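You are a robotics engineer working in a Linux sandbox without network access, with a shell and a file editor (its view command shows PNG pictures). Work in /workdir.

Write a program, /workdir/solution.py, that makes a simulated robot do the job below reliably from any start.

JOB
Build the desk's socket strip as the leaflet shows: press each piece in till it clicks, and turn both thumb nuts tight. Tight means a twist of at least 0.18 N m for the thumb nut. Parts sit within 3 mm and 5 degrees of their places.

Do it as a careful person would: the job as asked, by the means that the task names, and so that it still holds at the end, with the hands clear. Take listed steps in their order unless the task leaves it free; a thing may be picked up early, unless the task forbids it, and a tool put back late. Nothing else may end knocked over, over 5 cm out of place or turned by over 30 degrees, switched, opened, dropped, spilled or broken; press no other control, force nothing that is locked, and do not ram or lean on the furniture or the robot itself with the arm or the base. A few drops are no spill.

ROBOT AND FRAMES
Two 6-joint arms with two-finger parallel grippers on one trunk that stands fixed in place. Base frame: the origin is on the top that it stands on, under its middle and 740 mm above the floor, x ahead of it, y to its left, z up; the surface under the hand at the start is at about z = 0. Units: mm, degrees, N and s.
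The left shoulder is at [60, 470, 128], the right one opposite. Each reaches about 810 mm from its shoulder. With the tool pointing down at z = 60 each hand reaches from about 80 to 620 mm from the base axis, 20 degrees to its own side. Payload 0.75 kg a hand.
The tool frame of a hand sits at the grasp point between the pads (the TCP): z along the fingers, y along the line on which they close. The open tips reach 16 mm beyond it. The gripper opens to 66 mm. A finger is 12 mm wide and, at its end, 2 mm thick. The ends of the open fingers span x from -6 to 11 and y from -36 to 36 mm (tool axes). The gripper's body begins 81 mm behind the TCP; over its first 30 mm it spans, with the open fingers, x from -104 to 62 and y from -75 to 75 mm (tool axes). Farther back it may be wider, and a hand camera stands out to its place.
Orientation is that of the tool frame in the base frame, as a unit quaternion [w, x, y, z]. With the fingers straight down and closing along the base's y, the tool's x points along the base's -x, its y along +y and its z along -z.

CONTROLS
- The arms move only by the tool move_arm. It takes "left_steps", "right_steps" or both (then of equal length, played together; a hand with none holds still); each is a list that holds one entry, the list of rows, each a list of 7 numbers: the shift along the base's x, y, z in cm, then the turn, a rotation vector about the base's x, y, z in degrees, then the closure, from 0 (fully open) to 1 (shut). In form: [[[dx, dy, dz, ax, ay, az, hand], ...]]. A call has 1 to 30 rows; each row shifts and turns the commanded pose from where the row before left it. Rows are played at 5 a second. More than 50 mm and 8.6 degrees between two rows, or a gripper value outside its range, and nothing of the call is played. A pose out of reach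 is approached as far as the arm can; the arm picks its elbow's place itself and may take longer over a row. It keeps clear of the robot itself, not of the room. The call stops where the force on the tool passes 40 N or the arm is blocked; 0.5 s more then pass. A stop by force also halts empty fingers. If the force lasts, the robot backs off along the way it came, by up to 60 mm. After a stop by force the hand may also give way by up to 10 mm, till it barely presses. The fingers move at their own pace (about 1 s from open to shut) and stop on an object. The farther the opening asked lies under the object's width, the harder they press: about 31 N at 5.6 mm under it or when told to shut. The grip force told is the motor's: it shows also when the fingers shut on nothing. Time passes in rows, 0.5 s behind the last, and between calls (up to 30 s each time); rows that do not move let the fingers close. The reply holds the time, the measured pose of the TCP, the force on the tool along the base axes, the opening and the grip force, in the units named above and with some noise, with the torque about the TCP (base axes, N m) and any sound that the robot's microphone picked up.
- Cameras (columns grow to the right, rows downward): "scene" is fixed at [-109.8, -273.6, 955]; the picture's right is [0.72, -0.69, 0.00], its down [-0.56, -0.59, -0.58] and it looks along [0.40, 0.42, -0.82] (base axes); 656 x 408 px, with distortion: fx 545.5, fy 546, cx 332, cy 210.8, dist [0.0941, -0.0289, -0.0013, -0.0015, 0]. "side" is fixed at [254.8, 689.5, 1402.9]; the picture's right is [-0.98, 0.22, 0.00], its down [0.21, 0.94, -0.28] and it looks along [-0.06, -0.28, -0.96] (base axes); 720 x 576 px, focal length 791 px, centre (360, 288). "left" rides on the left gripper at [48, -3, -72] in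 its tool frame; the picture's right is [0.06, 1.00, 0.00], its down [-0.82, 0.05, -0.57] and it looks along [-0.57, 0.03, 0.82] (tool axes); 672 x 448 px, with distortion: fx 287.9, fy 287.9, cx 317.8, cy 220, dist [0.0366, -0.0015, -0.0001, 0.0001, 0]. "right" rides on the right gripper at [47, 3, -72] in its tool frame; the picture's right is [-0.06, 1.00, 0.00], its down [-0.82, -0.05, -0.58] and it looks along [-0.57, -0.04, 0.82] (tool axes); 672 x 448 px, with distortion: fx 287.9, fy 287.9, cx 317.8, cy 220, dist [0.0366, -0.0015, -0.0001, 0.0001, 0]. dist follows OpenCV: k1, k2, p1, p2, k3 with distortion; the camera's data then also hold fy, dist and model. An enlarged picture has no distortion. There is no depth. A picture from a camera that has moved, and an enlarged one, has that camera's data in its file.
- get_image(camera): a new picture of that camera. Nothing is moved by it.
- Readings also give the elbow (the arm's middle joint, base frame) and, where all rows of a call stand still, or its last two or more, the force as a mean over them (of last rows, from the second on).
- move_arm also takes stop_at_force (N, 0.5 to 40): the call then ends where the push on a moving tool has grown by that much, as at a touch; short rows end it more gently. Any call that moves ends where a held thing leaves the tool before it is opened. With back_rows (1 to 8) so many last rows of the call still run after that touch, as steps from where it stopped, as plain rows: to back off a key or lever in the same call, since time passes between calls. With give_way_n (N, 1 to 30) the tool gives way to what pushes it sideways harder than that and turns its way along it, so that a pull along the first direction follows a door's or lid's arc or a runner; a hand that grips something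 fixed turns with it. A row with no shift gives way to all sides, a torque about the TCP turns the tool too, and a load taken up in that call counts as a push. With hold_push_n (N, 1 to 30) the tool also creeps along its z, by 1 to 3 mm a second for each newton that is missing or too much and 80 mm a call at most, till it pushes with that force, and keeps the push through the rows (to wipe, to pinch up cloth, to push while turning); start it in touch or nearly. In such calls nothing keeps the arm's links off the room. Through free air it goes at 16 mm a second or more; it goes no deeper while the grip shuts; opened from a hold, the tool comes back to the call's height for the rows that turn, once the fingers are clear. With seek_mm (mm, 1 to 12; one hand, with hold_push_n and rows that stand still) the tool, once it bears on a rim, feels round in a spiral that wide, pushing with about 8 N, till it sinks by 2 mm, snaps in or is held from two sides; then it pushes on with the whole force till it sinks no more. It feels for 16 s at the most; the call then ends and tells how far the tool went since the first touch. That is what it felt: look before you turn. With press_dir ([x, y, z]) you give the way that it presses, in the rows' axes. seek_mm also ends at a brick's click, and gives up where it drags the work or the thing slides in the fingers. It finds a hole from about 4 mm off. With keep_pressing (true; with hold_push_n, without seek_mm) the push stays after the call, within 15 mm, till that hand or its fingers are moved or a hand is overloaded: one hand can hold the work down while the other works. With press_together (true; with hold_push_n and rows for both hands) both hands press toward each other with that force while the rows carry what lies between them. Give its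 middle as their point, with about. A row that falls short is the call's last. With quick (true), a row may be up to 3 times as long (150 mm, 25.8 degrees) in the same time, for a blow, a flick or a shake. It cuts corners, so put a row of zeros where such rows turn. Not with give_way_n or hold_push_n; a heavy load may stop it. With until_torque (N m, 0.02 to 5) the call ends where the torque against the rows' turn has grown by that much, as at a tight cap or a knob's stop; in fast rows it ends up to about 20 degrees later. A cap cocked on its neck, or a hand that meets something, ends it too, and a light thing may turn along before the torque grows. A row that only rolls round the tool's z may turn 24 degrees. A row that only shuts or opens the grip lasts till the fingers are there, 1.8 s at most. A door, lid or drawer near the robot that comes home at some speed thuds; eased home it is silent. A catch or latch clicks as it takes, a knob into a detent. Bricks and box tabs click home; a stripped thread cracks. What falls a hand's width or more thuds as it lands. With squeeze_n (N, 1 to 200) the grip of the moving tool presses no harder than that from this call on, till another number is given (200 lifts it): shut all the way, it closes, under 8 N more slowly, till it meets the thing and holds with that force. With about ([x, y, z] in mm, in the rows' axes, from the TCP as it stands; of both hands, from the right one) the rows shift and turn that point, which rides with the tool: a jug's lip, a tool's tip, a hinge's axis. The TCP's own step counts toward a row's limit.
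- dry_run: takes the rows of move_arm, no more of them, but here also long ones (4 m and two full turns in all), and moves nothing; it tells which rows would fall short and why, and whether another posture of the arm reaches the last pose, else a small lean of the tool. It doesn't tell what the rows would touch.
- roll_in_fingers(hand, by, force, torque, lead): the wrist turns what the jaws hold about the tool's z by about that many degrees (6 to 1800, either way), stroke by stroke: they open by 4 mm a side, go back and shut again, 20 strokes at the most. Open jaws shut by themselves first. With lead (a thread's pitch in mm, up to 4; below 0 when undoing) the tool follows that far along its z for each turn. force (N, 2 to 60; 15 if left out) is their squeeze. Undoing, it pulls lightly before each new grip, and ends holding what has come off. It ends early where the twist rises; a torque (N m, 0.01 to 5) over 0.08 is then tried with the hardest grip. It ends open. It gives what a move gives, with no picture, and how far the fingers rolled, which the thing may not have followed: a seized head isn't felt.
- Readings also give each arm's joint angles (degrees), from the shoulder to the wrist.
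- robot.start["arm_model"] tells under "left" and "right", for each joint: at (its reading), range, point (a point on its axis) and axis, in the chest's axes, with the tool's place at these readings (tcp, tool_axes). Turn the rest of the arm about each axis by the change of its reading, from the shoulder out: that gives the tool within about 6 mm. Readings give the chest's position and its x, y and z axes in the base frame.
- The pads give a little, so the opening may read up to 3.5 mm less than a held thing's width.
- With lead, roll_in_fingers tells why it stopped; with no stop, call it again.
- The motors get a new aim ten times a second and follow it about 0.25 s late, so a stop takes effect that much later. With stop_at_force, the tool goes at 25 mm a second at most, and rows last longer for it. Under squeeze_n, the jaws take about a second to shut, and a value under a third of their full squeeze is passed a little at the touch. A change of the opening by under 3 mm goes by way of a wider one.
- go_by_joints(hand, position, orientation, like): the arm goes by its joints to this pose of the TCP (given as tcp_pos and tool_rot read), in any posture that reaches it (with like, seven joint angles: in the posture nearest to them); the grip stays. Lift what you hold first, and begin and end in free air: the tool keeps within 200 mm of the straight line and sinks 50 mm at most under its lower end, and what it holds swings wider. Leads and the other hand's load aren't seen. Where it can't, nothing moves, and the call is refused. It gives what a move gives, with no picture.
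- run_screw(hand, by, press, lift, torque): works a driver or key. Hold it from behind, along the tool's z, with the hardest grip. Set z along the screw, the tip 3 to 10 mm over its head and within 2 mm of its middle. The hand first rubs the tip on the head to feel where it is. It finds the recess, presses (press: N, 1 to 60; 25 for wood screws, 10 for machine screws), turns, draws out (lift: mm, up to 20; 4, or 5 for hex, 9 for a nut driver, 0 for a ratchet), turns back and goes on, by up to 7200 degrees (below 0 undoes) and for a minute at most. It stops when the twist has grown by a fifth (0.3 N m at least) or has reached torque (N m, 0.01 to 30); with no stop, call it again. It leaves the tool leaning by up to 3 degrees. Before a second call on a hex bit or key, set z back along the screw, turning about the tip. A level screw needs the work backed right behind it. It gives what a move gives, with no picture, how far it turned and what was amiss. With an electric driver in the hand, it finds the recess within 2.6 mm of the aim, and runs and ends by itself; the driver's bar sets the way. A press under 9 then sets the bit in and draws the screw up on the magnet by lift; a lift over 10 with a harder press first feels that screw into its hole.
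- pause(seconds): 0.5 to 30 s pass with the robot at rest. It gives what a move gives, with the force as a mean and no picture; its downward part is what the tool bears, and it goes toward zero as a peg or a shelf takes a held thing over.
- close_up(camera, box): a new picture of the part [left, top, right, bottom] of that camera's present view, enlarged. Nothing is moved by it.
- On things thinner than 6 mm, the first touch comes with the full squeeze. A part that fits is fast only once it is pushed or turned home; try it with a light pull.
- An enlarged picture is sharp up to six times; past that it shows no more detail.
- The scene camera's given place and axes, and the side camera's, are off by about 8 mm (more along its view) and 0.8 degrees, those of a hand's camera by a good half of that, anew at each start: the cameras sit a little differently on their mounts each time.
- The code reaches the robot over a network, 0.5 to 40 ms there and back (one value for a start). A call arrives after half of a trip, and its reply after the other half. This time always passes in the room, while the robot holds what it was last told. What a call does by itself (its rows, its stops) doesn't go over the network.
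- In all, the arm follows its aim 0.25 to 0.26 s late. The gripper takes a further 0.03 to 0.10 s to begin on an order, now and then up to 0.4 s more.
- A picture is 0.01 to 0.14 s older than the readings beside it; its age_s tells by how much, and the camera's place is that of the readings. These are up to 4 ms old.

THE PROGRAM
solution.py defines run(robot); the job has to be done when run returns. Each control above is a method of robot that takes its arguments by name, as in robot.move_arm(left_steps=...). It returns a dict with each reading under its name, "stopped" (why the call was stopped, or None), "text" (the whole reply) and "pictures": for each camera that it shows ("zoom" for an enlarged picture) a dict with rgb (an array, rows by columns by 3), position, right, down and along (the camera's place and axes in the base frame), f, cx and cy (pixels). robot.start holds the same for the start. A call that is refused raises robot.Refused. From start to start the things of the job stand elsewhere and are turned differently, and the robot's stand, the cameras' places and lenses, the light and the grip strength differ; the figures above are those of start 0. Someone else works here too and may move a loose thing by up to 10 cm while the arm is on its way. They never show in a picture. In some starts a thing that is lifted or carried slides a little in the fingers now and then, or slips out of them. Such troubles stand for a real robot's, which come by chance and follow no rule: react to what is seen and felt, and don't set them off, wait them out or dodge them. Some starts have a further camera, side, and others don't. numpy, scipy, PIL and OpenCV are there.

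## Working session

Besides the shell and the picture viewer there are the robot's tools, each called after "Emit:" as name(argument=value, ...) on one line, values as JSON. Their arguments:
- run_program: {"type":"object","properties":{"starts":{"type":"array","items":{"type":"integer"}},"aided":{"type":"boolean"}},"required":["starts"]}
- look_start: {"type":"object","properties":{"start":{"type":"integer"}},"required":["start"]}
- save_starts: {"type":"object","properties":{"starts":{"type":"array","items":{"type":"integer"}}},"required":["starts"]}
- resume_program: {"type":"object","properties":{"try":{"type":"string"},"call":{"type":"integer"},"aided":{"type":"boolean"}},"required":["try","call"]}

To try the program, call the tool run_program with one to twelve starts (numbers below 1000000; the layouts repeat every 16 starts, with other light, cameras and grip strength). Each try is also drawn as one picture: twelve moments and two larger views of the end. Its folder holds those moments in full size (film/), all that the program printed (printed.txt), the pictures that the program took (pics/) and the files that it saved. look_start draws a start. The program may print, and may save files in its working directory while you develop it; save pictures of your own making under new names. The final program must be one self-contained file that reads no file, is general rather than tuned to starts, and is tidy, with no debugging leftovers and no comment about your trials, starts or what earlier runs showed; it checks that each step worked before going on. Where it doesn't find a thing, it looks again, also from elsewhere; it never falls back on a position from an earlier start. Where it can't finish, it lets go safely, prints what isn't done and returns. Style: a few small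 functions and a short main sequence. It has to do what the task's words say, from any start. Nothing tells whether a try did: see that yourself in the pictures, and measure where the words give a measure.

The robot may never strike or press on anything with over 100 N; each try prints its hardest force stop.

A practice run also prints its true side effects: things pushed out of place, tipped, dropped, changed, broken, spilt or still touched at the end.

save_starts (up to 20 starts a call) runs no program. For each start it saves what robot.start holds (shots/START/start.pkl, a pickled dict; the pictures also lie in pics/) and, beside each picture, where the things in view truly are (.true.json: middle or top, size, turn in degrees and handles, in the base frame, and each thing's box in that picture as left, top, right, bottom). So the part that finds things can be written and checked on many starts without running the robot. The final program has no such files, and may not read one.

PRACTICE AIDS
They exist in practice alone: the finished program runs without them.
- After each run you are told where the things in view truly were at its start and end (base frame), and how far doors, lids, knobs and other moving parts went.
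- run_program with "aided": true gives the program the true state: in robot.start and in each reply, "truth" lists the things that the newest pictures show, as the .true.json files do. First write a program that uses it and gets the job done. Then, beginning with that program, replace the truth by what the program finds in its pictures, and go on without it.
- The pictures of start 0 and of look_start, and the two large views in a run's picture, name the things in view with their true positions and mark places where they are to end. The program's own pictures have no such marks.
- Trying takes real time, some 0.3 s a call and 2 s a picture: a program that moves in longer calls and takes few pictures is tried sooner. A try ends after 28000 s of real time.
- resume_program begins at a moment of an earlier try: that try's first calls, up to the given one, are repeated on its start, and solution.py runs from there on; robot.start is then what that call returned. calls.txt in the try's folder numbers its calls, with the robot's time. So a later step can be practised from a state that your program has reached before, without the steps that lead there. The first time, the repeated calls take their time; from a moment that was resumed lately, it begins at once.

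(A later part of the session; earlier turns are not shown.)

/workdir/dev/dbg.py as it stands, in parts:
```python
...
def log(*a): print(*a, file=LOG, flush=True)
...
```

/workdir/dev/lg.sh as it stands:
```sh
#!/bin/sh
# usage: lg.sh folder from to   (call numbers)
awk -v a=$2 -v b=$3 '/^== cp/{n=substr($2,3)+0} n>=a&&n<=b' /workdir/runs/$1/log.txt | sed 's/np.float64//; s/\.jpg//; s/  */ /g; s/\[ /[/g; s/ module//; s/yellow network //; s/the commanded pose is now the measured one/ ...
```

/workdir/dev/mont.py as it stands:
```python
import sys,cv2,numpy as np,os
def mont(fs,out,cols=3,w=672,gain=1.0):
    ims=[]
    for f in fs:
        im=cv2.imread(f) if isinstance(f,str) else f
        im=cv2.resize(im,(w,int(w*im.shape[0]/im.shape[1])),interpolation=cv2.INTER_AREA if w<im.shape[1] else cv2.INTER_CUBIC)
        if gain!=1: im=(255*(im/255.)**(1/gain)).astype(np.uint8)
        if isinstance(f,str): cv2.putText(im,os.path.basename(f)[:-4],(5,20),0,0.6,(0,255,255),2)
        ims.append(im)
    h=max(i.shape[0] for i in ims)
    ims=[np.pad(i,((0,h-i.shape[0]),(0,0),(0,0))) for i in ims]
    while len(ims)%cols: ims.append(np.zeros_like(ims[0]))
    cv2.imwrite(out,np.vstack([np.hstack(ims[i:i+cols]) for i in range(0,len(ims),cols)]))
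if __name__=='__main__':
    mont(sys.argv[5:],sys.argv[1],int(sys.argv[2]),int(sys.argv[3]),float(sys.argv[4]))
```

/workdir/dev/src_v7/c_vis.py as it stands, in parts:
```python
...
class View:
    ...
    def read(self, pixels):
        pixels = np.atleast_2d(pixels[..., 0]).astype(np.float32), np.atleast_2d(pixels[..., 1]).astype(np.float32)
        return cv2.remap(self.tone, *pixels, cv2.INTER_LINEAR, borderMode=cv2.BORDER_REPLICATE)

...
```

Emit:
run_program(starts=[94,95,96,97,98,99,100,101,102,103,104,109])

```text
start 94: the program ran to its end; ended at 1616 s after 996 calls; force stops 0; side effects: none; picture: runs/038_start94/film.png
truly, at the start (base frame, mm): socket trough middle [330.0, 134.0, 26.0], turned 92.0 degrees; face frame middle [405.0, 170.0, 8.0], turned -90.0 degrees; black switch module middle [486.0, 361.0, 19.0], turned 69.0 degrees; grey fuse module middle [147.0, 270.0, 17.0], turned 95.0 degrees; white socket module middle [591.0, 433.0, 17.0], turned 5.0 degrees; red socket module middle [264.0, 392.0, 17.0], turned -22.0 degrees; green charging module middle [194.0, 138.0, 17.0], turned -42.0 degrees; blue network module middle [345.0, 413.0, 17.0], turned -42.0 degrees; thumb nut middle [184.0, -156.0, 8.0], turned 125.0 degrees; yellow network insert middle [357.0, -148.0, 15.0], turned -172.0 degrees; thumb nut middle [543.0, -110.0, 8.0], turned 150.0 degrees; yellow network insert middle [433.0, -167.0, 15.0], turned -60.0 degrees; white charger middle [164.0, 29.0, 12.0], turned -125.0 degrees; black charger middle [527.0, -238.0, 12.0], turned -60.0 degrees; orange fuse carrier middle [639.0, -83.0, 15.0], turned -139.0 degrees; red spray head middle [251.0, -290.0, 37.0], turned -90.0 degrees
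truly, at the end (base frame, mm): socket trough middle [316.0, 128.0, 26.0], turned 88.0 degrees; face frame middle [316.0, 128.0, 32.0], turned 87.0 degrees; black switch module middle [312.0, 5.0, 27.0], turned -92.0 degrees; grey fuse module middle [314.0, 54.0, 25.0], turned 87.0 degrees; white socket module middle [315.0, 103.0, 26.0], turned 88.0 degrees; red socket module middle [317.0, 152.0, 25.0], turned -92.0 degrees; green charging module middle [319.0, 201.0, 25.0], turned -93.0 degrees; blue network module middle [321.0, 250.0, 25.0], turned -93.0 degrees; thumb nut middle [310.0, -40.0, 48.0], turned 98.0 degrees; yellow network insert middle [322.0, 261.0, 41.0], turned -93.0 degrees; thumb nut middle [323.0, 295.0, 48.0], turned 74.0 degrees; yellow network insert middle [321.0, 239.0, 41.0], turned -92.0 degrees; white charger middle [316.0, 101.0, 53.0], turned 88.0 degrees; black charger middle [318.0, 151.0, 58.0], turned -92.0 degrees; orange fuse carrier middle [313.0, 54.0, 41.0], turned 80.0 degrees; red label bottle middle [330.0, -378.0, 67.0], turned -90.0 degrees
Trouble: the thumb nut is not where it was.
Trouble: the right arm was stopped: stopped in row 9 (right hand): the held thing left the tool; the commanded pose is now the measured one.
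Trouble: the right arm was stopped: stopped in row 21 (right hand): the held thing left the tool; the commanded pose is now the measured one.
The socket strip is built.

start 95: the simulator could not run this start; take another

start 96: the program ran to its end; ended at 1226 s after 806 calls; force stops 0; side effects: none; picture: runs/038_start96/film.png
truly, at the start (base frame, mm): socket trough middle [287.0, 245.0, 26.0], turned -91.0 degrees; face frame middle [378.0, 228.0, 8.0], turned -92.0 degrees; black switch module middle [179.0, 573.0, 19.0], turned 138.0 degrees; grey fuse module middle [408.0, 482.0, 17.0], turned -84.0 degrees; white socket module middle [498.0, 579.0, 17.0], turned -47.0 degrees; red socket module middle [230.0, 498.0, 17.0], turned 77.0 degrees; green charging module middle [61.0, 325.0, 17.0], turned -61.0 degrees; blue network module middle [343.0, 587.0, 17.0], turned -17.0 degrees; thumb nut middle [533.0, -42.0, 8.0], turned -21.0 degrees; yellow network insert middle [200.0, 18.0, 15.0], turned -21.0 degrees; thumb nut middle [448.0, 22.0, 8.0], turned -4.0 degrees; yellow network insert middle [221.0, 88.0, 15.0], turned -22.0 degrees; white charger middle [440.0, -150.0, 12.0], turned 120.0 degrees; black charger middle [250.0, -134.0, 12.0], turned -126.0 degrees; orange fuse carrier middle [383.0, 13.0, 15.0], turned 100.0 degrees; blue label bottle middle [420.0, -328.0, 67.0], turned -90.0 degrees
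truly, at the end (base frame, mm): socket trough middle [283.0, 246.0, 26.0], turned -91.0 degrees; face frame middle [283.0, 247.0, 32.0], turned -91.0 degrees; black switch module middle [286.0, 368.0, 27.0], turned 89.0 degrees; grey fuse module middle [285.0, 319.0, 25.0], turned 179.0 degrees; white socket module middle [284.0, 271.0, 26.0], turned -91.0 degrees; red socket module middle [283.0, 221.0, 25.0], turned 89.0 degrees; green charging module middle [282.0, 172.0, 25.0], turned -91.0 degrees; blue network module middle [281.0, 123.0, 25.0], turned -91.0 degrees; thumb nut middle [280.0, 78.0, 48.0], turned -6.0 degrees; yellow network insert middle [281.0, 113.0, 41.0], turned -91.0 degrees; thumb nut middle [287.0, 414.0, 48.0], turned -103.0 degrees; yellow network insert middle [281.0, 135.0, 41.0], turned 88.0 degrees; white charger middle [284.0, 271.0, 53.0], turned -91.0 degrees; black charger middle [283.0, 221.0, 57.0], turned -91.0 degrees; orange fuse carrier middle [285.0, 319.0, 41.0], turned 51.0 degrees; red label bottle middle [330.0, -328.0, 67.0], turned -90.0 degrees
Trouble: there is no clear way for the left hand.
The socket strip is built.

start 97: the program ran to its end; ended at 1217 s after 838 calls; force stops 0; side effects: none; picture: runs/038_start97/film.png
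truly, at the start (base frame, mm): socket trough middle [310.0, 85.0, 26.0], turned -92.0 degrees; face frame middle [438.0, 175.0, 8.0], turned -87.0 degrees; black switch module middle [74.0, 229.0, 19.0], turned -60.0 degrees; grey fuse module middle [584.0, 387.0, 17.0], turned 56.0 degrees; white socket module middle [236.0, 387.0, 17.0], turned 133.0 degrees; red socket module middle [428.0, 453.0, 17.0], turned -35.0 degrees; green charging module middle [167.0, 136.0, 17.0], turned 143.0 degrees; blue network module middle [313.0, 379.0, 17.0], turned -81.0 degrees; thumb nut middle [506.0, -232.0, 8.0], turned 94.0 degrees; yellow network insert middle [184.0, -123.0, 15.0], turned 7.0 degrees; thumb nut middle [455.0, -76.0, 8.0], turned 158.0 degrees; yellow network insert middle [103.0, -191.0, 15.0], turned -100.0 degrees; white charger middle [442.0, -249.0, 12.0], turned -161.0 degrees; black charger middle [220.0, -5.0, 12.0], turned 174.0 degrees; orange fuse carrier middle [92.0, 84.0, 15.0], turned -119.0 degrees; blue spray head middle [341.0, -340.0, 37.0], turned -90.0 degrees
truly, at the end (base frame, mm): socket trough middle [304.0, 81.0, 26.0], turned -93.0 degrees; face frame middle [303.0, 80.0, 32.0], turned -93.0 degrees; black switch module middle [310.0, 203.0, 28.0], turned -93.0 degrees; grey fuse module middle [308.0, 154.0, 25.0], turned 87.0 degrees; white socket module middle [305.0, 106.0, 25.0], turned 87.0 degrees; red socket module middle [302.0, 57.0, 25.0], turned -94.0 degrees; green charging module middle [299.0, 8.0, 25.0], turned 87.0 degrees; blue network module middle [296.0, -41.0, 26.0], turned 87.0 degrees; thumb nut middle [294.0, -87.0, 48.0], turned 74.0 degrees; yellow network insert middle [295.0, -53.0, 42.0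], turned 87.0 degrees; thumb nut middle [313.0, 249.0, 48.0], turned 90.0 degrees; yellow network insert middle [296.0, -31.0, 42.0], turned -93.0 degrees; white charger middle [305.0, 106.0, 52.0], turned 87.0 degrees; black charger middle [302.0, 56.0, 57.0], turned 86.0 degrees; orange fuse carrier middle [308.0, 154.0, 41.0], turned 147.0 degrees; red label bottle middle [330.0, -428.0, 67.0], turned -90.0 degrees
The socket strip is built.

start 98: the program ran to its end; ended at 1185 s after 794 calls; force stops 0; side effects: none; picture: runs/038_start98/film.png
truly, at the start (base frame, mm): socket trough middle [306.0, 240.0, 26.0], turned -83.0 degrees; face frame middle [407.0, 264.0, 8.0], turned -91.0 degrees; black switch module middle [489.0, 390.0, 19.0], turned 95.0 degrees; grey fuse module middle [180.0, 241.0, 17.0], turned 163.0 degrees; white socket module middle [241.0, 546.0, 17.0], turned -12.0 degrees; red socket module middle [190.0, 383.0, 17.0], turned -76.0 degrees; green charging module middle [482.0, 298.0, 17.0], turned -14.0 degrees; blue network module middle [479.0, 560.0, 17.0], turned 153.0 degrees; thumb nut middle [485.0, 146.0, 8.0], turned 55.0 degrees; yellow network insert middle [156.0, 17.0, 15.0], turned 57.0 degrees; thumb nut middle [500.0, -118.0, 8.0], turned -29.0 degrees; yellow network insert middle [90.0, -12.0, 15.0], turned -105.0 degrees; white charger middle [160.0, 106.0, 12.0], turned -155.0 degrees; black charger middle [531.0, 10.0, 12.0], turned -10.0 degrees; orange fuse carrier middle [228.0, 8.0, 15.0], turned 69.0 degrees; spray caddy middle [299.0, -500.0, 21.0], turned -90.0 degrees
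truly, at the end (base frame, mm): socket trough middle [295.0, 244.0, 26.0], turned -83.0 degrees; face frame middle [295.0, 245.0, 32.0], turned -83.0 degrees; black switch module middle [280.0, 365.0, 27.0], turned 97.0 degrees; grey fuse module middle [286.0, 317.0, 25.0], turned 98.0 degrees; white socket module middle [292.0, 268.0, 25.0], turned -82.0 degrees; red socket module middle [298.0, 220.0, 25.0], turned -82.0 degrees; green charging module middle [304.0, 171.0, 25.0], turned -83.0 degrees; blue network module middle [310.0, 122.0, 25.0], turned 98.0 degrees; thumb nut middle [274.0, 411.0, 48.0], turned 113.0 degrees; yellow network insert middle [312.0, 112.0, 41.0], turned 98.0 degrees; thumb nut middle [316.0, 77.0, 48.0], turned 13.0 degrees; yellow network insert middle [309.0, 133.0, 41.0], turned -85.0 degrees; white charger middle [291.0, 269.0, 52.0], turned -82.0 degrees; black charger middle [298.0, 220.0, 57.0], turned -82.0 degrees; orange fuse carrier middle [286.0, 317.0, 42.0], turned -168.0 degrees; spray caddy middle [299.0, -500.0, 21.0], turned -90.0 degrees
The socket strip is built.

start 99: the program ran to its end; ended at 1146 s after 720 calls; force stops 0; side effects: none; picture: runs/038_start99/film.png
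truly, at the start (base frame, mm): socket trough middle [222.0, 153.0, 26.0], turned -96.0 degrees; face frame middle [334.0, 169.0, 8.0], turned -87.0 degrees; black switch module middle [426.0, 373.0, 19.0], turned 171.0 degrees; grey fuse module middle [186.0, 393.0, 17.0], turned -93.0 degrees; white socket module middle [535.0, 451.0, 17.0], turned -144.0 degrees; red socket module middle [395.0, 449.0, 17.0], turned 77.0 degrees; green charging module middle [81.0, 303.0, 17.0], turned -79.0 degrees; blue network module middle [293.0, 451.0, 17.0], turned -130.0 degrees; thumb nut middle [106.0, 49.0, 8.0], turned 141.0 degrees; yellow network insert middle [93.0, -65.0, 15.0], turned 22.0 degrees; thumb nut middle [342.0, -164.0, 8.0], turned 84.0 degrees; yellow network insert middle [291.0, -220.0, 15.0], turned 144.0 degrees; white charger middle [132.0, -187.0, 12.0], turned -18.0 degrees; black charger middle [437.0, -159.0, 12.0], turned 49.0 degrees; orange fuse carrier middle [428.0, 189.0, 15.0], turned 16.0 degrees; blue label bottle middle [370.0, -378.0, 67.0], turned -90.0 degrees
truly, at the end (base frame, mm): socket trough middle [213.0, 152.0, 26.0], turned -97.0 degrees; face frame middle [213.0, 153.0, 32.0], turned -97.0 degrees; black switch module middle [228.0, 274.0, 27.0], turned -97.0 degrees; grey fuse module middle [222.0, 225.0, 25.0], turned 173.0 degrees; white socket module middle [216.0, 177.0, 25.0], turned 83.0 degrees; red socket module middle [210.0, 128.0, 25.0], turned -97.0 degrees; green charging module middle [204.0, 79.0, 25.0], turned -98.0 degrees; blue network module middle [198.0, 31.0, 25.0], turned 83.0 degrees; thumb nut middle [192.0, -14.0, 48.0], turned 61.0 degrees; yellow network insert middle [199.0, 42.0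, 41.0], turned 83.0 degrees; thumb nut middle [234.0, 319.0, 48.0], turned -56.0 degrees; yellow network insert middle [196.0, 20.0, 41.0], turned 83.0 degrees; white charger middle [216.0, 178.0, 53.0], turned 83.0 degrees; black charger middle [210.0, 128.0, 57.0], turned 83.0 degrees; orange fuse carrier middle [222.0, 225.0, 41.0], turned -55.0 degrees; red label bottle middle [280.0, -378.0, 67.0], turned -90.0 degrees
The socket strip is built.

start 100: the program ran to its end; ended at 1533 s after 942 calls; force stops 0; side effects: none; picture: runs/038_start100/film.png
truly, at the start (base frame, mm): socket trough middle [230.0, 170.0, 26.0], turned -90.0 degrees; face frame middle [355.0, 170.0, 8.0], turned -90.0 degrees; black switch module middle [276.0, 452.0, 19.0], turned -57.0 degrees; grey fuse module middle [440.0, 427.0, 17.0], turned 73.0 degrees; white socket module middle [418.0, 507.0, 17.0], turned 155.0 degrees; red socket module middle [434.0, 179.0, 17.0], turned 45.0 degrees; green charging module middle [153.0, 345.0, 17.0], turned -112.0 degrees; blue network module middle [355.0, 428.0, 17.0], turned -121.0 degrees; thumb nut middle [294.0, 60.0, 8.0], turned 11.0 degrees; yellow network insert middle [233.0, -46.0, 15.0], turned -35.0 degrees; thumb nut middle [362.0, -146.0, 8.0], turned 41.0 degrees; yellow network insert middle [147.0, 155.0, 15.0], turned -121.0 degrees; white charger middle [437.0, 3.0, 12.0], turned -34.0 degrees; black charger middle [93.0, -50.0, 12.0], turned -12.0 degrees; orange fuse carrier middle [476.0, -164.0, 15.0], turned 43.0 degrees; blue label bottle middle [370.0, -378.0, 67.0], turned -90.0 degrees
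truly, at the end (base frame, mm): socket trough middle [227.0, 175.0, 26.0], turned -89.0 degrees; face frame middle [227.0, 175.0, 32.0], turned -89.0 degrees; black switch module middle [224.0, 297.0, 27.0], turned -89.0 degrees; grey fuse module middle [225.0, 248.0, 25.0], turned -89.0 degrees; white socket module middle [226.0, 199.0, 25.0], turned -89.0 degrees; red socket module middle [227.0, 150.0, 25.0], turned 90.0 degrees; green charging module middle [228.0, 101.0, 25.0], turned -89.0 degrees; blue network module middle [229.0, 52.0, 25.0], turned 92.0 degrees; thumb nut middle [223.0, 343.0, 48.0], turned 24.0 degrees; yellow network insert middle [229.0, 41.0, 41.0], turned -89.0 degrees; thumb nut middle [230.0, 7.0, 48.0], turned 138.0 degrees; yellow network insert middle [229.0, 63.0, 41.0], turned -88.0 degrees; white charger middle [226.0, 199.0, 52.0], turned -89.0 degrees; black charger middle [227.0, 149.0, 58.0], turned 90.0 degrees; orange fuse carrier middle [225.0, 248.0, 41.0], turned 84.0 degrees; red label bottle middle [280.0, -378.0, 67.0], turned -90.0 degrees
Trouble: the left arm was stopped: stopped in row 5 (left hand): the held thing left the tool; the commanded pose is now the measured one.
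Trouble: the trough is not where it was.
Trouble: the trough is not where it was.
Trouble: the thumb nut is not where it was.
The socket strip is built.

start 101: the simulator could not run this start; take another

start 102: the simulator could not run this start; take another

start 103: the program ran to its end; ended at 1265 s after 833 calls; force stops 0; side effects: none; picture: runs/038_start103/film.png
truly, at the start (base frame, mm): socket trough middle [316.0, 233.0, 26.0], turned -88.0 degrees; face frame middle [454.0, 231.0, 8.0], turned -83.0 degrees; black switch module middle [511.0, 557.0, 19.0], turned -27.0 degrees; grey fuse module middle [212.0, 528.0, 17.0], turned -134.0 degrees; white socket module middle [421.0, 483.0, 17.0], turned -146.0 degrees; red socket module middle [524.0, 472.0, 17.0], turned -155.0 degrees; green charging module middle [212.0, 217.0, 17.0], turned 169.0 degrees; blue network module middle [340.0, 554.0, 17.0], turned -95.0 degrees; thumb nut middle [92.0, 119.0, 8.0], turned 102.0 degrees; yellow network insert middle [331.0, -141.0, 15.0], turned -52.0 degrees; thumb nut middle [202.0, 146.0, 8.0], turned 167.0 degrees; yellow network insert middle [459.0, 19.0, 15.0], turned -91.0 degrees; white charger middle [112.0, -85.0, 12.0], turned -140.0 degrees; black charger middle [505.0, -124.0, 12.0], turned -162.0 degrees; orange fuse carrier middle [206.0, -34.0, 15.0], turned 114.0 degrees; red spray head middle [251.0, -240.0, 37.0], turned -90.0 degrees
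truly, at the end (base frame, mm): socket trough middle [297.0, 231.0, 26.0], turned -86.0 degrees; face frame middle [297.0, 230.0, 32.0], turned -86.0 degrees; black switch module middle [288.0, 353.0, 27.0], turned -86.0 degrees; grey fuse module middle [292.0, 304.0, 25.0], turned 94.0 degrees; white socket module middle [295.0, 256.0, 25.0], turned 94.0 degrees; red socket module middle [299.0, 207.0, 25.0], turned 94.0 degrees; green charging module middle [302.0, 158.0, 25.0], turned 94.0 degrees; blue network module middle [306.0, 109.0, 25.0], turned 94.0 degrees; thumb nut middle [285.0, 399.0, 48.0], turned -3.0 degrees; yellow network insert middle [307.0, 98.0, 41.0], turned 93.0 degrees; thumb nut middle [309.0, 63.0, 48.0], turned -134.0 degrees; yellow network insert middle [305.0, 120.0, 41.0], turned 94.0 degrees; white charger middle [295.0, 256.0, 52.0], turned -86.0 degrees; black charger middle [299.0, 206.0, 58.0], turned 94.0 degrees; orange fuse carrier middle [292.0, 304.0, 41.0], turned -132.0 degrees; spray caddy middle [299.0, -550.0, 21.0], turned -90.0 degrees
Trouble: the thumb nut is not where it was.
Trouble: the fingers did not get down around the yellow network insert.
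The socket strip is built.

start 104: the program ran to its end; ended at 1632 s after 985 calls; force stops 0; side effects: none; picture: runs/038_start104/film.png
truly, at the start (base frame, mm): socket trough middle [296.0, 101.0, 26.0], turned -90.0 degrees; face frame middle [384.0, 129.0, 8.0], turned -86.0 degrees; black switch module middle [480.0, 314.0, 19.0], turned -158.0 degrees; grey fuse module middle [99.0, 310.0, 17.0], turned 100.0 degrees; white socket module middle [613.0, 409.0, 17.0], turned -28.0 degrees; red socket module middle [217.0, 499.0, 17.0], turned -164.0 degrees; green charging module middle [419.0, 403.0, 17.0], turned 163.0 degrees; blue network module middle [294.0, 414.0, 17.0], turned 139.0 degrees; thumb nut middle [505.0, -164.0, 8.0], turned -151.0 degrees; yellow network insert middle [466.0, 166.0, 15.0], turned 162.0 degrees; thumb nut middle [114.0, 30.0, 8.0], turned -126.0 degrees; yellow network insert middle [173.0, -60.0, 15.0], turned 173.0 degrees; white charger middle [359.0, -205.0, 12.0], turned -136.0 degrees; black charger middle [118.0, -243.0, 12.0], turned -160.0 degrees; orange fuse carrier middle [418.0, -156.0, 23.0], turned -32.0 degrees; blue label bottle middle [420.0, -428.0, 67.0], turned -90.0 degrees
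truly, at the end (base frame, mm): socket trough middle [284.0, 100.0, 26.0], turned -89.0 degrees; face frame middle [284.0, 100.0, 32.0], turned -89.0 degrees; black switch module middle [282.0, 222.0, 28.0], turned -89.0 degrees; grey fuse module middle [283.0, 173.0, 25.0], turned 91.0 degrees; white socket module middle [284.0, 124.0, 25.0], turned -89.0 degrees; red socket module middle [285.0, 75.0, 25.0], turned 91.0 degrees; green charging module middle [285.0, 26.0, 25.0], turned 91.0 degrees; blue network module middle [286.0, -23.0, 25.0], turned 91.0 degrees; thumb nut middle [287.0, -68.0, 48.0], turned 18.0 degrees; yellow network insert middle [286.0, -12.0, 41.0], turned -89.0 degrees; thumb nut middle [281.0, 268.0, 48.0], turned -100.0 degrees; yellow network insert middle [286.0, -34.0, 41.0], turned 91.0 degrees; white charger middle [284.0, 124.0, 52.0], turned 91.0 degrees; black charger middle [284.0, 75.0, 57.0], turned 91.0 degrees; orange fuse carrier middle [283.0, 173.0, 41.0], turned -9.0 degrees; red label bottle middle [330.0, -428.0, 67.0], turned -90.0 degrees
Trouble: the orange fuse carrier is not where it was.
Trouble: neither hand can get at the orange fuse carrier.
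Trouble: neither hand can get at the orange fuse carrier.
The socket strip is built.

start 109: the simulator could not run this start; take another
```

```bash
cd /workdir; ls runs/038_start94 | grep -v -E '^(cp|f[0-9]|s[0-9])'; ls runs/038_start94/pics | tail -3; python3 - <<'E'
import json,glob
f=sorted(glob.glob('shots/0/pics/*.true.json'))
d=json.load(open(f[-1])); print(d.keys())
for t in d['things']:
    if any(k in t['name'] for k in ('charger','trough','white socket','insert')): print(json.dumps(t)[:600])
print({k:str(v)[:1500] for k,v in d.items() if k!='things'})
E
```

```text
calls.pkl
calls.txt
film
film.png
log.txt
pics
printed.txt
solution.py
996_zoom.png
998_zoom.json
998_zoom.png
dict_keys(['time_s', 'things'])
{"name": "socket trough", "centre": [287.0, 245.0, 26.0], "size": [370.0, 58.0, 52.0], "yaw": -91.0, "tilt": 0, "foot_top_z": [0.0, 52.0], "box": [263, 182, 327, 379]}
{"name": "white socket module", "centre": [498.0, 579.0, 17.0], "size": [45.0, 45.0, 34.0], "yaw": -47.0, "tilt": 0, "foot_top_z": [0.0, 34.0], "box": [189, 466, 229, 504]}
{"name": "yellow network insert", "centre": [200.0, 18.0, 15.0], "size": [15.0, 17.0, 30.0], "yaw": -21.0, "tilt": 0, "foot_top_z": [0.0, 30.0], "box": [311, 150, 321, 166]}
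{"name": "yellow network insert", "centre": [221.0, 88.0, 15.0], "size": [15.0, 17.0, 30.0], "yaw": -22.0, "tilt": 0, "foot_top_z": [0.0, 30.0], "box": [308, 185, 318, 200]}
{"name": "white charger", "centre": [440.0, -150.0, 12.0], "size": [37.0, 24.0, 56.0], "yaw": 120.0, "tilt": 90, "foot_top_z": [0.0, 24.0], "box": [163, 96, 190, 123]}
{"name": "black charger", "centre": [250.0, -134.0, 12.0], "size": [37.0, 24.0, 66.0], "yaw": -126.0, "tilt": 90, "foot_top_z": [0.0, 24.0], "box": [266, 87, 295, 111]}
{'time_s': '0.0'}
```

View /workdir/runs/038_start94/film.png

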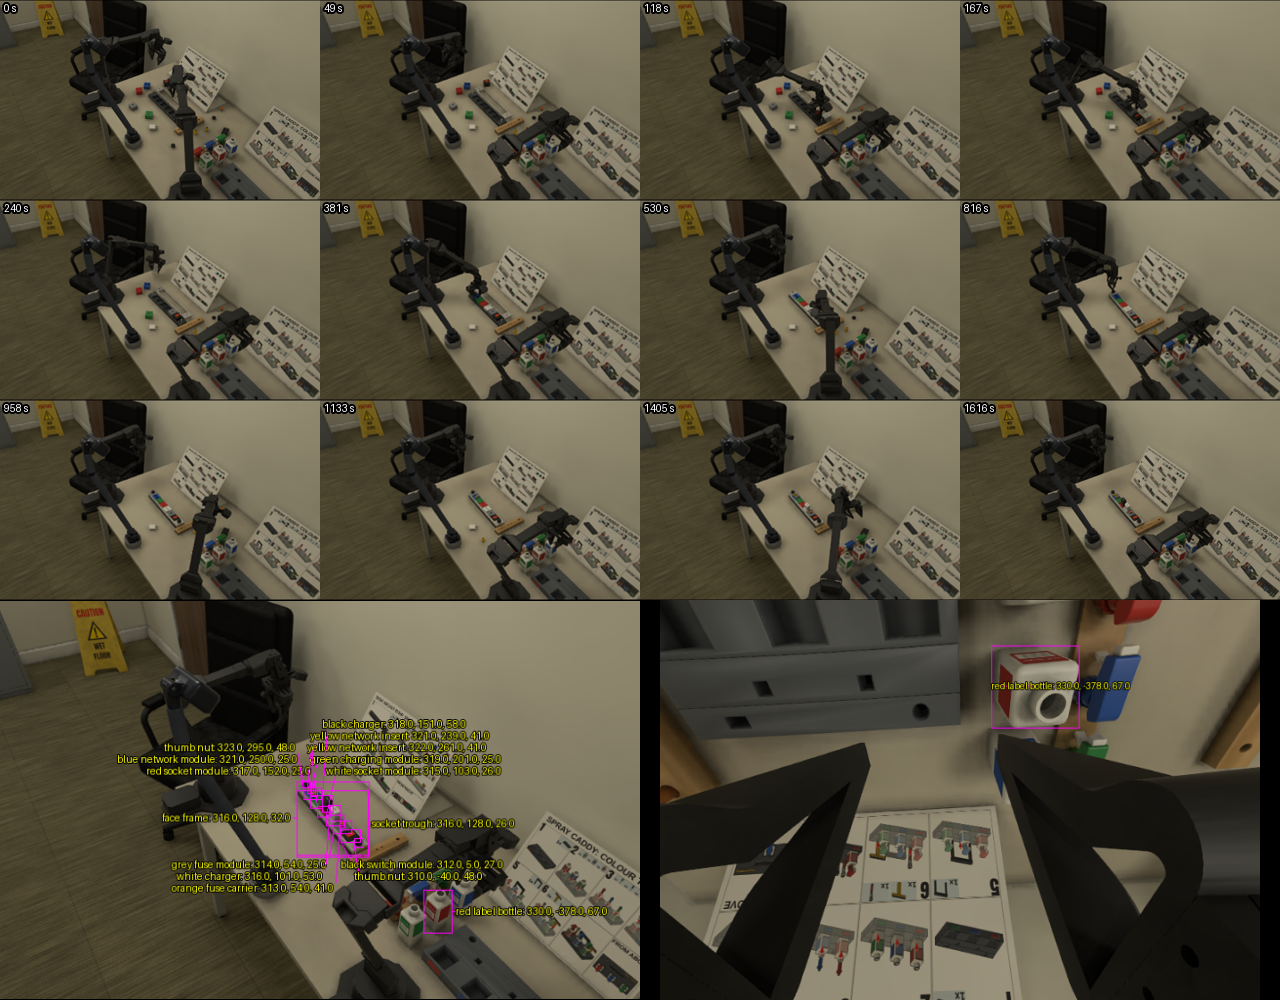

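```bash
cd /workdir; cat > dev/t71.py <<'E'
import re,glob,sys,collections,numpy as np
np.set_printoptions(suppress=True,precision=1,linewidth=200)
D=collections.defaultdict(list)
for f in sorted(sum((glob.glob(f'/workdir/runs/{b}_*/log.txt') for b in sys.argv[1:]),[])):
    last={}
    for m in re.finditer(r"'sits', '([^']*)', [^\[]*\[([^\]]*)\]",open(f).read()):
        last[m[1]]=np.array([float(x) for x in m[2].split(',')])
    for k,v in last.items(): D[k].append((np.linalg.norm(v[:3]),np.linalg.norm(v[3:5]),f.split('/')[3][4:],v))
for k,L in D.items():
    a=max(L,key=lambda x:x[0]); b=max(L,key=lambda x:x[1]); print(f'{k[:20]:20}',len(L),'med %.1f %.1f'%(np.median([x[0] for x in L]),np.median([x[1] for x in L])),'| max',a[2],a[3],'| tilt',b[2],b[3][3:])
E
python3 dev/t71.py 033 035 038; grep -h "stroke\|twist" runs/038_start94/log.txt | tail -5 | cut -c1-200; grep -n '!!' runs/038_start{96,100,103,104}/log.txt | cut -c1-150
```

```text
black switch module  22 med 1.2 0.8 | max start104 [-1.1 -0.2  3.7  0.7  1.4  0.3] | tilt start104 [0.7 1.4 0.3]
grey fuse module     22 med 0.5 0.5 | max start80 [ 0.1  0.   1.8  0.2 -1.3  0.2] | tilt start80 [ 0.2 -1.3  0.2]
white socket module  22 med 0.6 0.5 | max start98 [ 0.1 -0.1  2.   0.6 -0.8 -0.1] | tilt start80 [-0.  -1.1  0.2]
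red socket module    22 med 0.8 0.5 | max start98 [ 0.5 -0.   2.6  0.6  0.9 -0.3] | tilt start99 [-0.1 -1.3  0.1]
green charging modul 22 med 0.6 0.3 | max start99 [ 1.   0.1 -1.2  0.1  0.6 -0.3] | tilt start80 [ 0.4  0.6 -0.1]
blue network module  22 med 0.5 0.5 | max start97 [-2.6  0.3  1.2 -0.  -1.6  0.2] | tilt start97 [-0.  -1.6  0.2]
face frame           22 med 0.5 0.4 | max start80 [ 0.3  0.1 -1.1  0.5 -0.4 -0. ] | tilt start80 [ 0.5 -0.4 -0. ]
thumb nut            22 med 1.6 0.4 | max start98 [-0.1  0.1 -2.5 -0.4  0.1 -0.2] | tilt start72 [ 1.1 -0.1  0.1]
yellow network inser 22 med 0.5 0.5 | max start97 [ 0.5 -0.8  2.   1.7  0.1  0.5] | tilt start97 [1.7 0.1 0.5]
orange fuse carrier  22 med 0.5 0.7 | max start104 [ 0.5  0.3  0.8  1.3  0.5 -0.1] | tilt start85 [-1.7 -0.6  0.2]
white charger        22 med 1.2 1.1 | max start85 [-0.1  0.6  1.8 -0.7  0.8  0.1] | tilt start94 [ 2.3  0.4 -0.3]
black charger        21 med 2.1 1.8 | max start81 [ 0.9  0.2 -3.3  0.6  0.4 -0.7] | tilt start66 [ 1.6  3.1 -1. ]
 stroke #591 t=862.6 left thumb nut [316.9 297.9  51. ] yaw -33 tilt 0
 stroke #600 t=879.4 left thumb nut [317.1 298.1  50.2] yaw -33 tilt 0
 stroke #609 t=895.9 left thumb nut [317.3 298.1  49.5] yaw -33 tilt 1
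 stroke #618 t=912.4 left thumb nut [317.4 298.1  48.9] yaw -33 tilt 1
 stroke #627 t=929.1 left thumb nut [317.8 298.1  48.4] yaw -33 tilt 1
runs/038_start96/log.txt:617:!! #774 Trouble('there is no clear way for the left hand')
runs/038_start100/log.txt:84:!! #107 Trouble('the left arm was stopped: stopped in row 5 (left hand): the held thing left the tool; the commanded pose
runs/038_start100/log.txt:269:!! #348 Trouble('the trough is not where it was')
runs/038_start100/log.txt:280:!! #365 Trouble('the trough is not where it was')
runs/038_start100/log.txt:398:!! #539 Trouble('the thumb nut is not where it was')
runs/038_start103/log.txt:336:!! #429 Trouble('the thumb nut is not where it was')
runs/038_start103/log.txt:465:!! #591 Trouble('the fingers did not get down around the yellow network insert')
runs/038_start104/log.txt:503:!! #690 Trouble('the orange fuse carrier is not where it was')
runs/038_start104/log.txt:515:!! #701 Trouble('neither hand can get at the orange fuse carrier')
runs/038_start104/log.txt:529:!! #783 Trouble('neither hand can get at the orange fuse carrier')
```

```bash
cd /workdir; dev/lg.sh 038_start104 680 830 150 | grep -v '^ #' | head -70; echo; dev/lg.sh 038_start96 765 778 150; echo; dev/lg.sh 038_start100 335 375 150
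```

```text
== cp687 cpu=39 orange fuse carrier
 fetch #687 t=973.8 orange fuse carrier [423.1 -165.4 15. ] yaw 6 tilt 0
 f690_220 orange fuse carrier s0.45 c0.90 sh0.96 m0.5 [-0.4 8.4 4.2 0.5 0.1 0.3]
!! #690 Trouble('the orange fuse carrier is not where it was')
 recover #690 t=986.6 right
== cp692 cpu=42 orange fuse carrier
 search #692 t=989.2 orange fuse carrier [423.1 -165.4 15. ] yaw 6 tilt 0 MISSING
 find orange fuse carrier [422.6 -160. 15.2] yaw 6 tilt 0
== cp699 cpu=42 orange fuse carrier
 fetch #699 t=1008.5 orange fuse carrier [422.6 -160. 15.2] yaw 6 tilt 0
 f701_221 orange fuse carrier s0.64 c1.00 sh0.88 m2.9 [-0.6 1.7 4.3 0.9 -0. -2.5]
 f701_222 block s0.85 c0.72 sh0.60 m3.4 [-2.2 -8.8 -2.8 -2.8 -0.4 -0.6]
 -> []
== cp701 cpu=45 orange fuse carrier
 fetch #701 t=1015.7 orange fuse carrier [422.9 -158.1 15.5] yaw 5 tilt 0
!! #701 Trouble('neither hand can get at the orange fuse carrier')
 recover #701 t=1015.7 right
== cp703 cpu=48 orange fuse carrier
 search #703 t=1021.0 orange fuse carrier [422.9 -158.1 15.5] yaw 5 tilt 0 MISSING
 find orange fuse carrier [422.9 -158.1 15.5] yaw 5 tilt 0 MISSING
 find orange fuse carrier [420.6 -157.3 50.2] yaw 55 tilt 170
 study False orange fuse carrier [423.4 -158.8 20.8] yaw -109 tilt 9 10.1
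== cp744 cpu=54 orange fuse carrier
 search #744 t=1134.1 orange fuse carrier [422.9 -158.1 15.5] yaw 5 tilt 0 MISSING
 find orange fuse carrier [422.9 -158.1 15.5] yaw 5 tilt 0 MISSING
 find orange fuse carrier [423.7 -160.9 24.2] yaw -3 tilt 173
 study True orange fuse carrier [424.3 -160.6 15.1] yaw 2 tilt 0 5.4
== cp783 cpu=59 orange fuse carrier
 fetch #783 t=1222.6 orange fuse carrier [424.3 -160.6 15.1] yaw 2 tilt 0
!! #783 Trouble('neither hand can get at the orange fuse carrier')
 recover #783 t=1222.6 right
== cp785 cpu=62 orange fuse carrier
 search #785 t=1229.1 orange fuse carrier [424.3 -160.6 15.1] yaw 2 tilt 0 MISSING
 find orange fuse carrier [424.3 -160.6 15.1] yaw 2 tilt 0 MISSING
 find orange fuse carrier [420.5 -165.5 32.4] yaw 103 tilt 12
 study True orange fuse carrier [422.2 -162.3 15.1] yaw 9 tilt 0 2.7
== cp825 cpu=67 orange fuse carrier
 fetch #825 t=1333.4 orange fuse carrier [422.2 -162.3 15.1] yaw 9 tilt 0
 -> []
== cp825 cpu=67 orange fuse carrier
 search #825 t=1333.4 orange fuse carrier [422.2 -162.3 15.1] yaw 9 tilt 0 MISSING
 find orange fuse carrier [422.2 -162.3 15.1] yaw 9 tilt 0 MISSING
 find orange fuse carrier [419.1 -158. 48.9] yaw 13 tilt 169
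 study True orange fuse carrier [423. -160.9 19.5] yaw -44 tilt 9 10.1

== cp773 cpu=56 white charger
 height_in_seat #773 t=1175.9 white charger [280.4 266.8 51.9] yaw -91 tilt 0
 f774_282 trough s0.71 c0.79 sh0.10 m4.8 [-0.3 -0. 0.2 0.2 0.2 -0.3]
 f774_283 white charger s0.85 c0.81 sh0.48 m3.4 [-1.1 -0.1 -0.3 0.3 -1.6 -0.1]
 -> ('sits', 'white charger', (-0.3), array([0.1, -1.1, -0.3, 1.6, 0.3, -0.1]))
== cp774 cpu=57 black charger
 fetch #774 t=1175.9 black charger [247.3 -139.9 9.4] yaw -126 tilt 90
!! #774 Trouble('there is no clear way for the left hand')
 recover #774 t=1175.9 left
== cp776 cpu=57 black charger
 fetch #776 t=1178.7 black charger [247.3 -139.9 9.4] yaw -126 tilt 90
 f779_284 black charger s0.86 c0.99 sh1.00 m5.5 [6.4 0.7 1.5 -0.7 -1.4 0.5]
 f779_285 black charger s0.38 c0.90 sh1.00 m0.3 [14.4 1. 0.7 -0.3 -0.2 1.2]
 f779_286 black charger s0.80 c0.96 sh0.89 m5.2 [6.7 0.3 1.2 -0.3 -0.6 0.7]
 f779_287 black charger s0.37 c0.90 sh1.00 m0.2 [14.7 0.7 0.7 -0.2 -0.3 0.9]
 f781_288 black charger s0.96 c0.95 sh1.00 m6.2 [1.5 -0.4 1.8 -0.2 -0.1 0.3]
 f781_289 black charger s0.50 c0.88 sh0.83 m1.7 [-3.7 -2.2 0.8 0.2 -0.2 0.1]
 f781_290 black charger s0.72 c0.97 sh1.00 m4.3 [1.5 -0.5 1.8 -0.2 -0. 0.2]
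 f781_291 black charger s0.52 c0.89 sh0.72 m1.9 [-3.4 -2.2 0.6 0.1 -0. 0.7]
 -> [('left', 'width', (37.0), 'gap', 36.2, 'lean', 40)]

== cp351 cpu=54 thumb nut
 search #351 t=535.6 trough [232.5 168.6 14.2] yaw -89 tilt 0 MISSING
 find trough [231.7 169.7 14.2] yaw -89 tilt 0
== cp360 cpu=55 thumb nut
 f363_139 thumb nut s0.77 c1.00 sh0.95 m4.4 [-1.5 0.2 -0.3 0. -0.2 0. ]
 f363_140 thumb nut s0.77 c1.00 sh0.95 m4.5 [-1.5 0.2 -0.3 0. -0.2 0. ]
 line_up #363 t=567.0 right
 f365_141 thumb nut s0.82 c0.99 sh0.92 m4.7 [-1.2 0.8 -1.8 0. -0.3 0. ]
 f365_142 trough s0.53 c0.55 sh0.36 m1.6 [2.1 0.2 1.9 0.1 0.4 -0.5]
!! #365 Trouble('the trough is not where it was')
 recover #365 t=573.7 right
== cp367 cpu=56 thumb nut
 search #367 t=576.4 trough [231.7 169.7 14.2] yaw -89 tilt 0 MISSING
 find trough [232.8 169.6 14.3] yaw -89 tilt 0
```

```bash
cd /workdir; dev/lg.sh 038_start104 826 880 150 | grep -v '^ #' | head -24; grep -h "orange" runs/033_start72/log.txt | head -4; cd runs/038_start104; python3 ../../dev/mont.py ../../v/a.png 3 500 1.0 f690_220.jpg f701_221.jpg f701_222.jpg ../038_start100/f365_142.jpg ../038_start100/f348_*.jpg
```

```text
== cp865 cpu=73 orange fuse carrier
 fetch #865 t=1437.4 orange fuse carrier [423. -160.9 19.5] yaw -44 tilt 9
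 f868_223 orange fuse carrier s0.82 c1.00 sh0.64 m4.1 [-1.4 1.1 1.7 0.6 0.1 -0.9]
 f868_224 orange fuse carrier s0.37 c1.00 sh0.62 m0.4 [3.1 -1.1 -0. 0.9 -1.3 -3.2]
 f868_225 block s0.82 c0.96 sh0.35 m3.6 [3.3 7.2 -3.4 0.1 -0.1 0.5]
 f868_226 white charger s0.62 c1.00 sh0.64 m3.0 [2.3 -0.9 -0.2 0. -0.1 -0.2]
 f868_227 white charger s0.49 c1.00 sh0.58 m1.8 [2.3 -0.8 0.1 0. 0. -0.2]
 f868_228 white charger s0.94 c1.00 sh0.31 m3.8 [2.3 -0.9 -0.3 0.1 -0. -0.1]
 f868_229 white charger s0.66 c1.00 sh0.39 m2.7 [2.3 -0.7 -0.2 0. 0. -0.6]
 f870_230 orange fuse carrier s0.84 c0.98 sh0.92 m5.0 [-0.2 0.6 0.2 -0.5 -0.4 1. ]
 f870_231 orange fuse carrier s0.37 c0.95 sh0.91 m0.6 [3.8 -1.6 1.5 0.2 0.4 2.5]
 -> [('right', 'width', (16.0), 'gap', 13.8, 'lean', 9)]
== cp876 cpu=77 orange fuse carrier
 f877_232 orange fuse carrier s0.79 c0.62 sh0.83 m3.0 [0.3 -0.4 -0.7 -1.2 0.3 0.2]
 f877_233 orange fuse carrier s0.78 c0.62 sh0.83 m3.0 [0.2 -0.4 -0.6 -1.2 0.2 0.1]
 set_down #877 t=1458.4 right
 f879_234 orange fuse carrier s0.75 c0.95 sh0.84 m3.7 [-0.4 -0. 0. -0.3 0.3 0.1]
 f879_235 orange fuse carrier s0.73 c0.95 sh0.85 m3.5 [-0.5 0.1 0.3 -0.3 0.2 0.3]
  find orange fuse carrier [ 423.8 -165.7   15. ] yaw 23 tilt 0
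== cp679 cpu=33 orange fuse carrier
 fetch #679 t=962.1 orange fuse carrier [ 424.8 -166.4   15. ] yaw 23 tilt 0
     f682_218.jpg orange fuse carrier s0.49 c0.89 sh0.96 m0.7 [-1.1  8.7  4.9  0.7  0.2  1.1]
```

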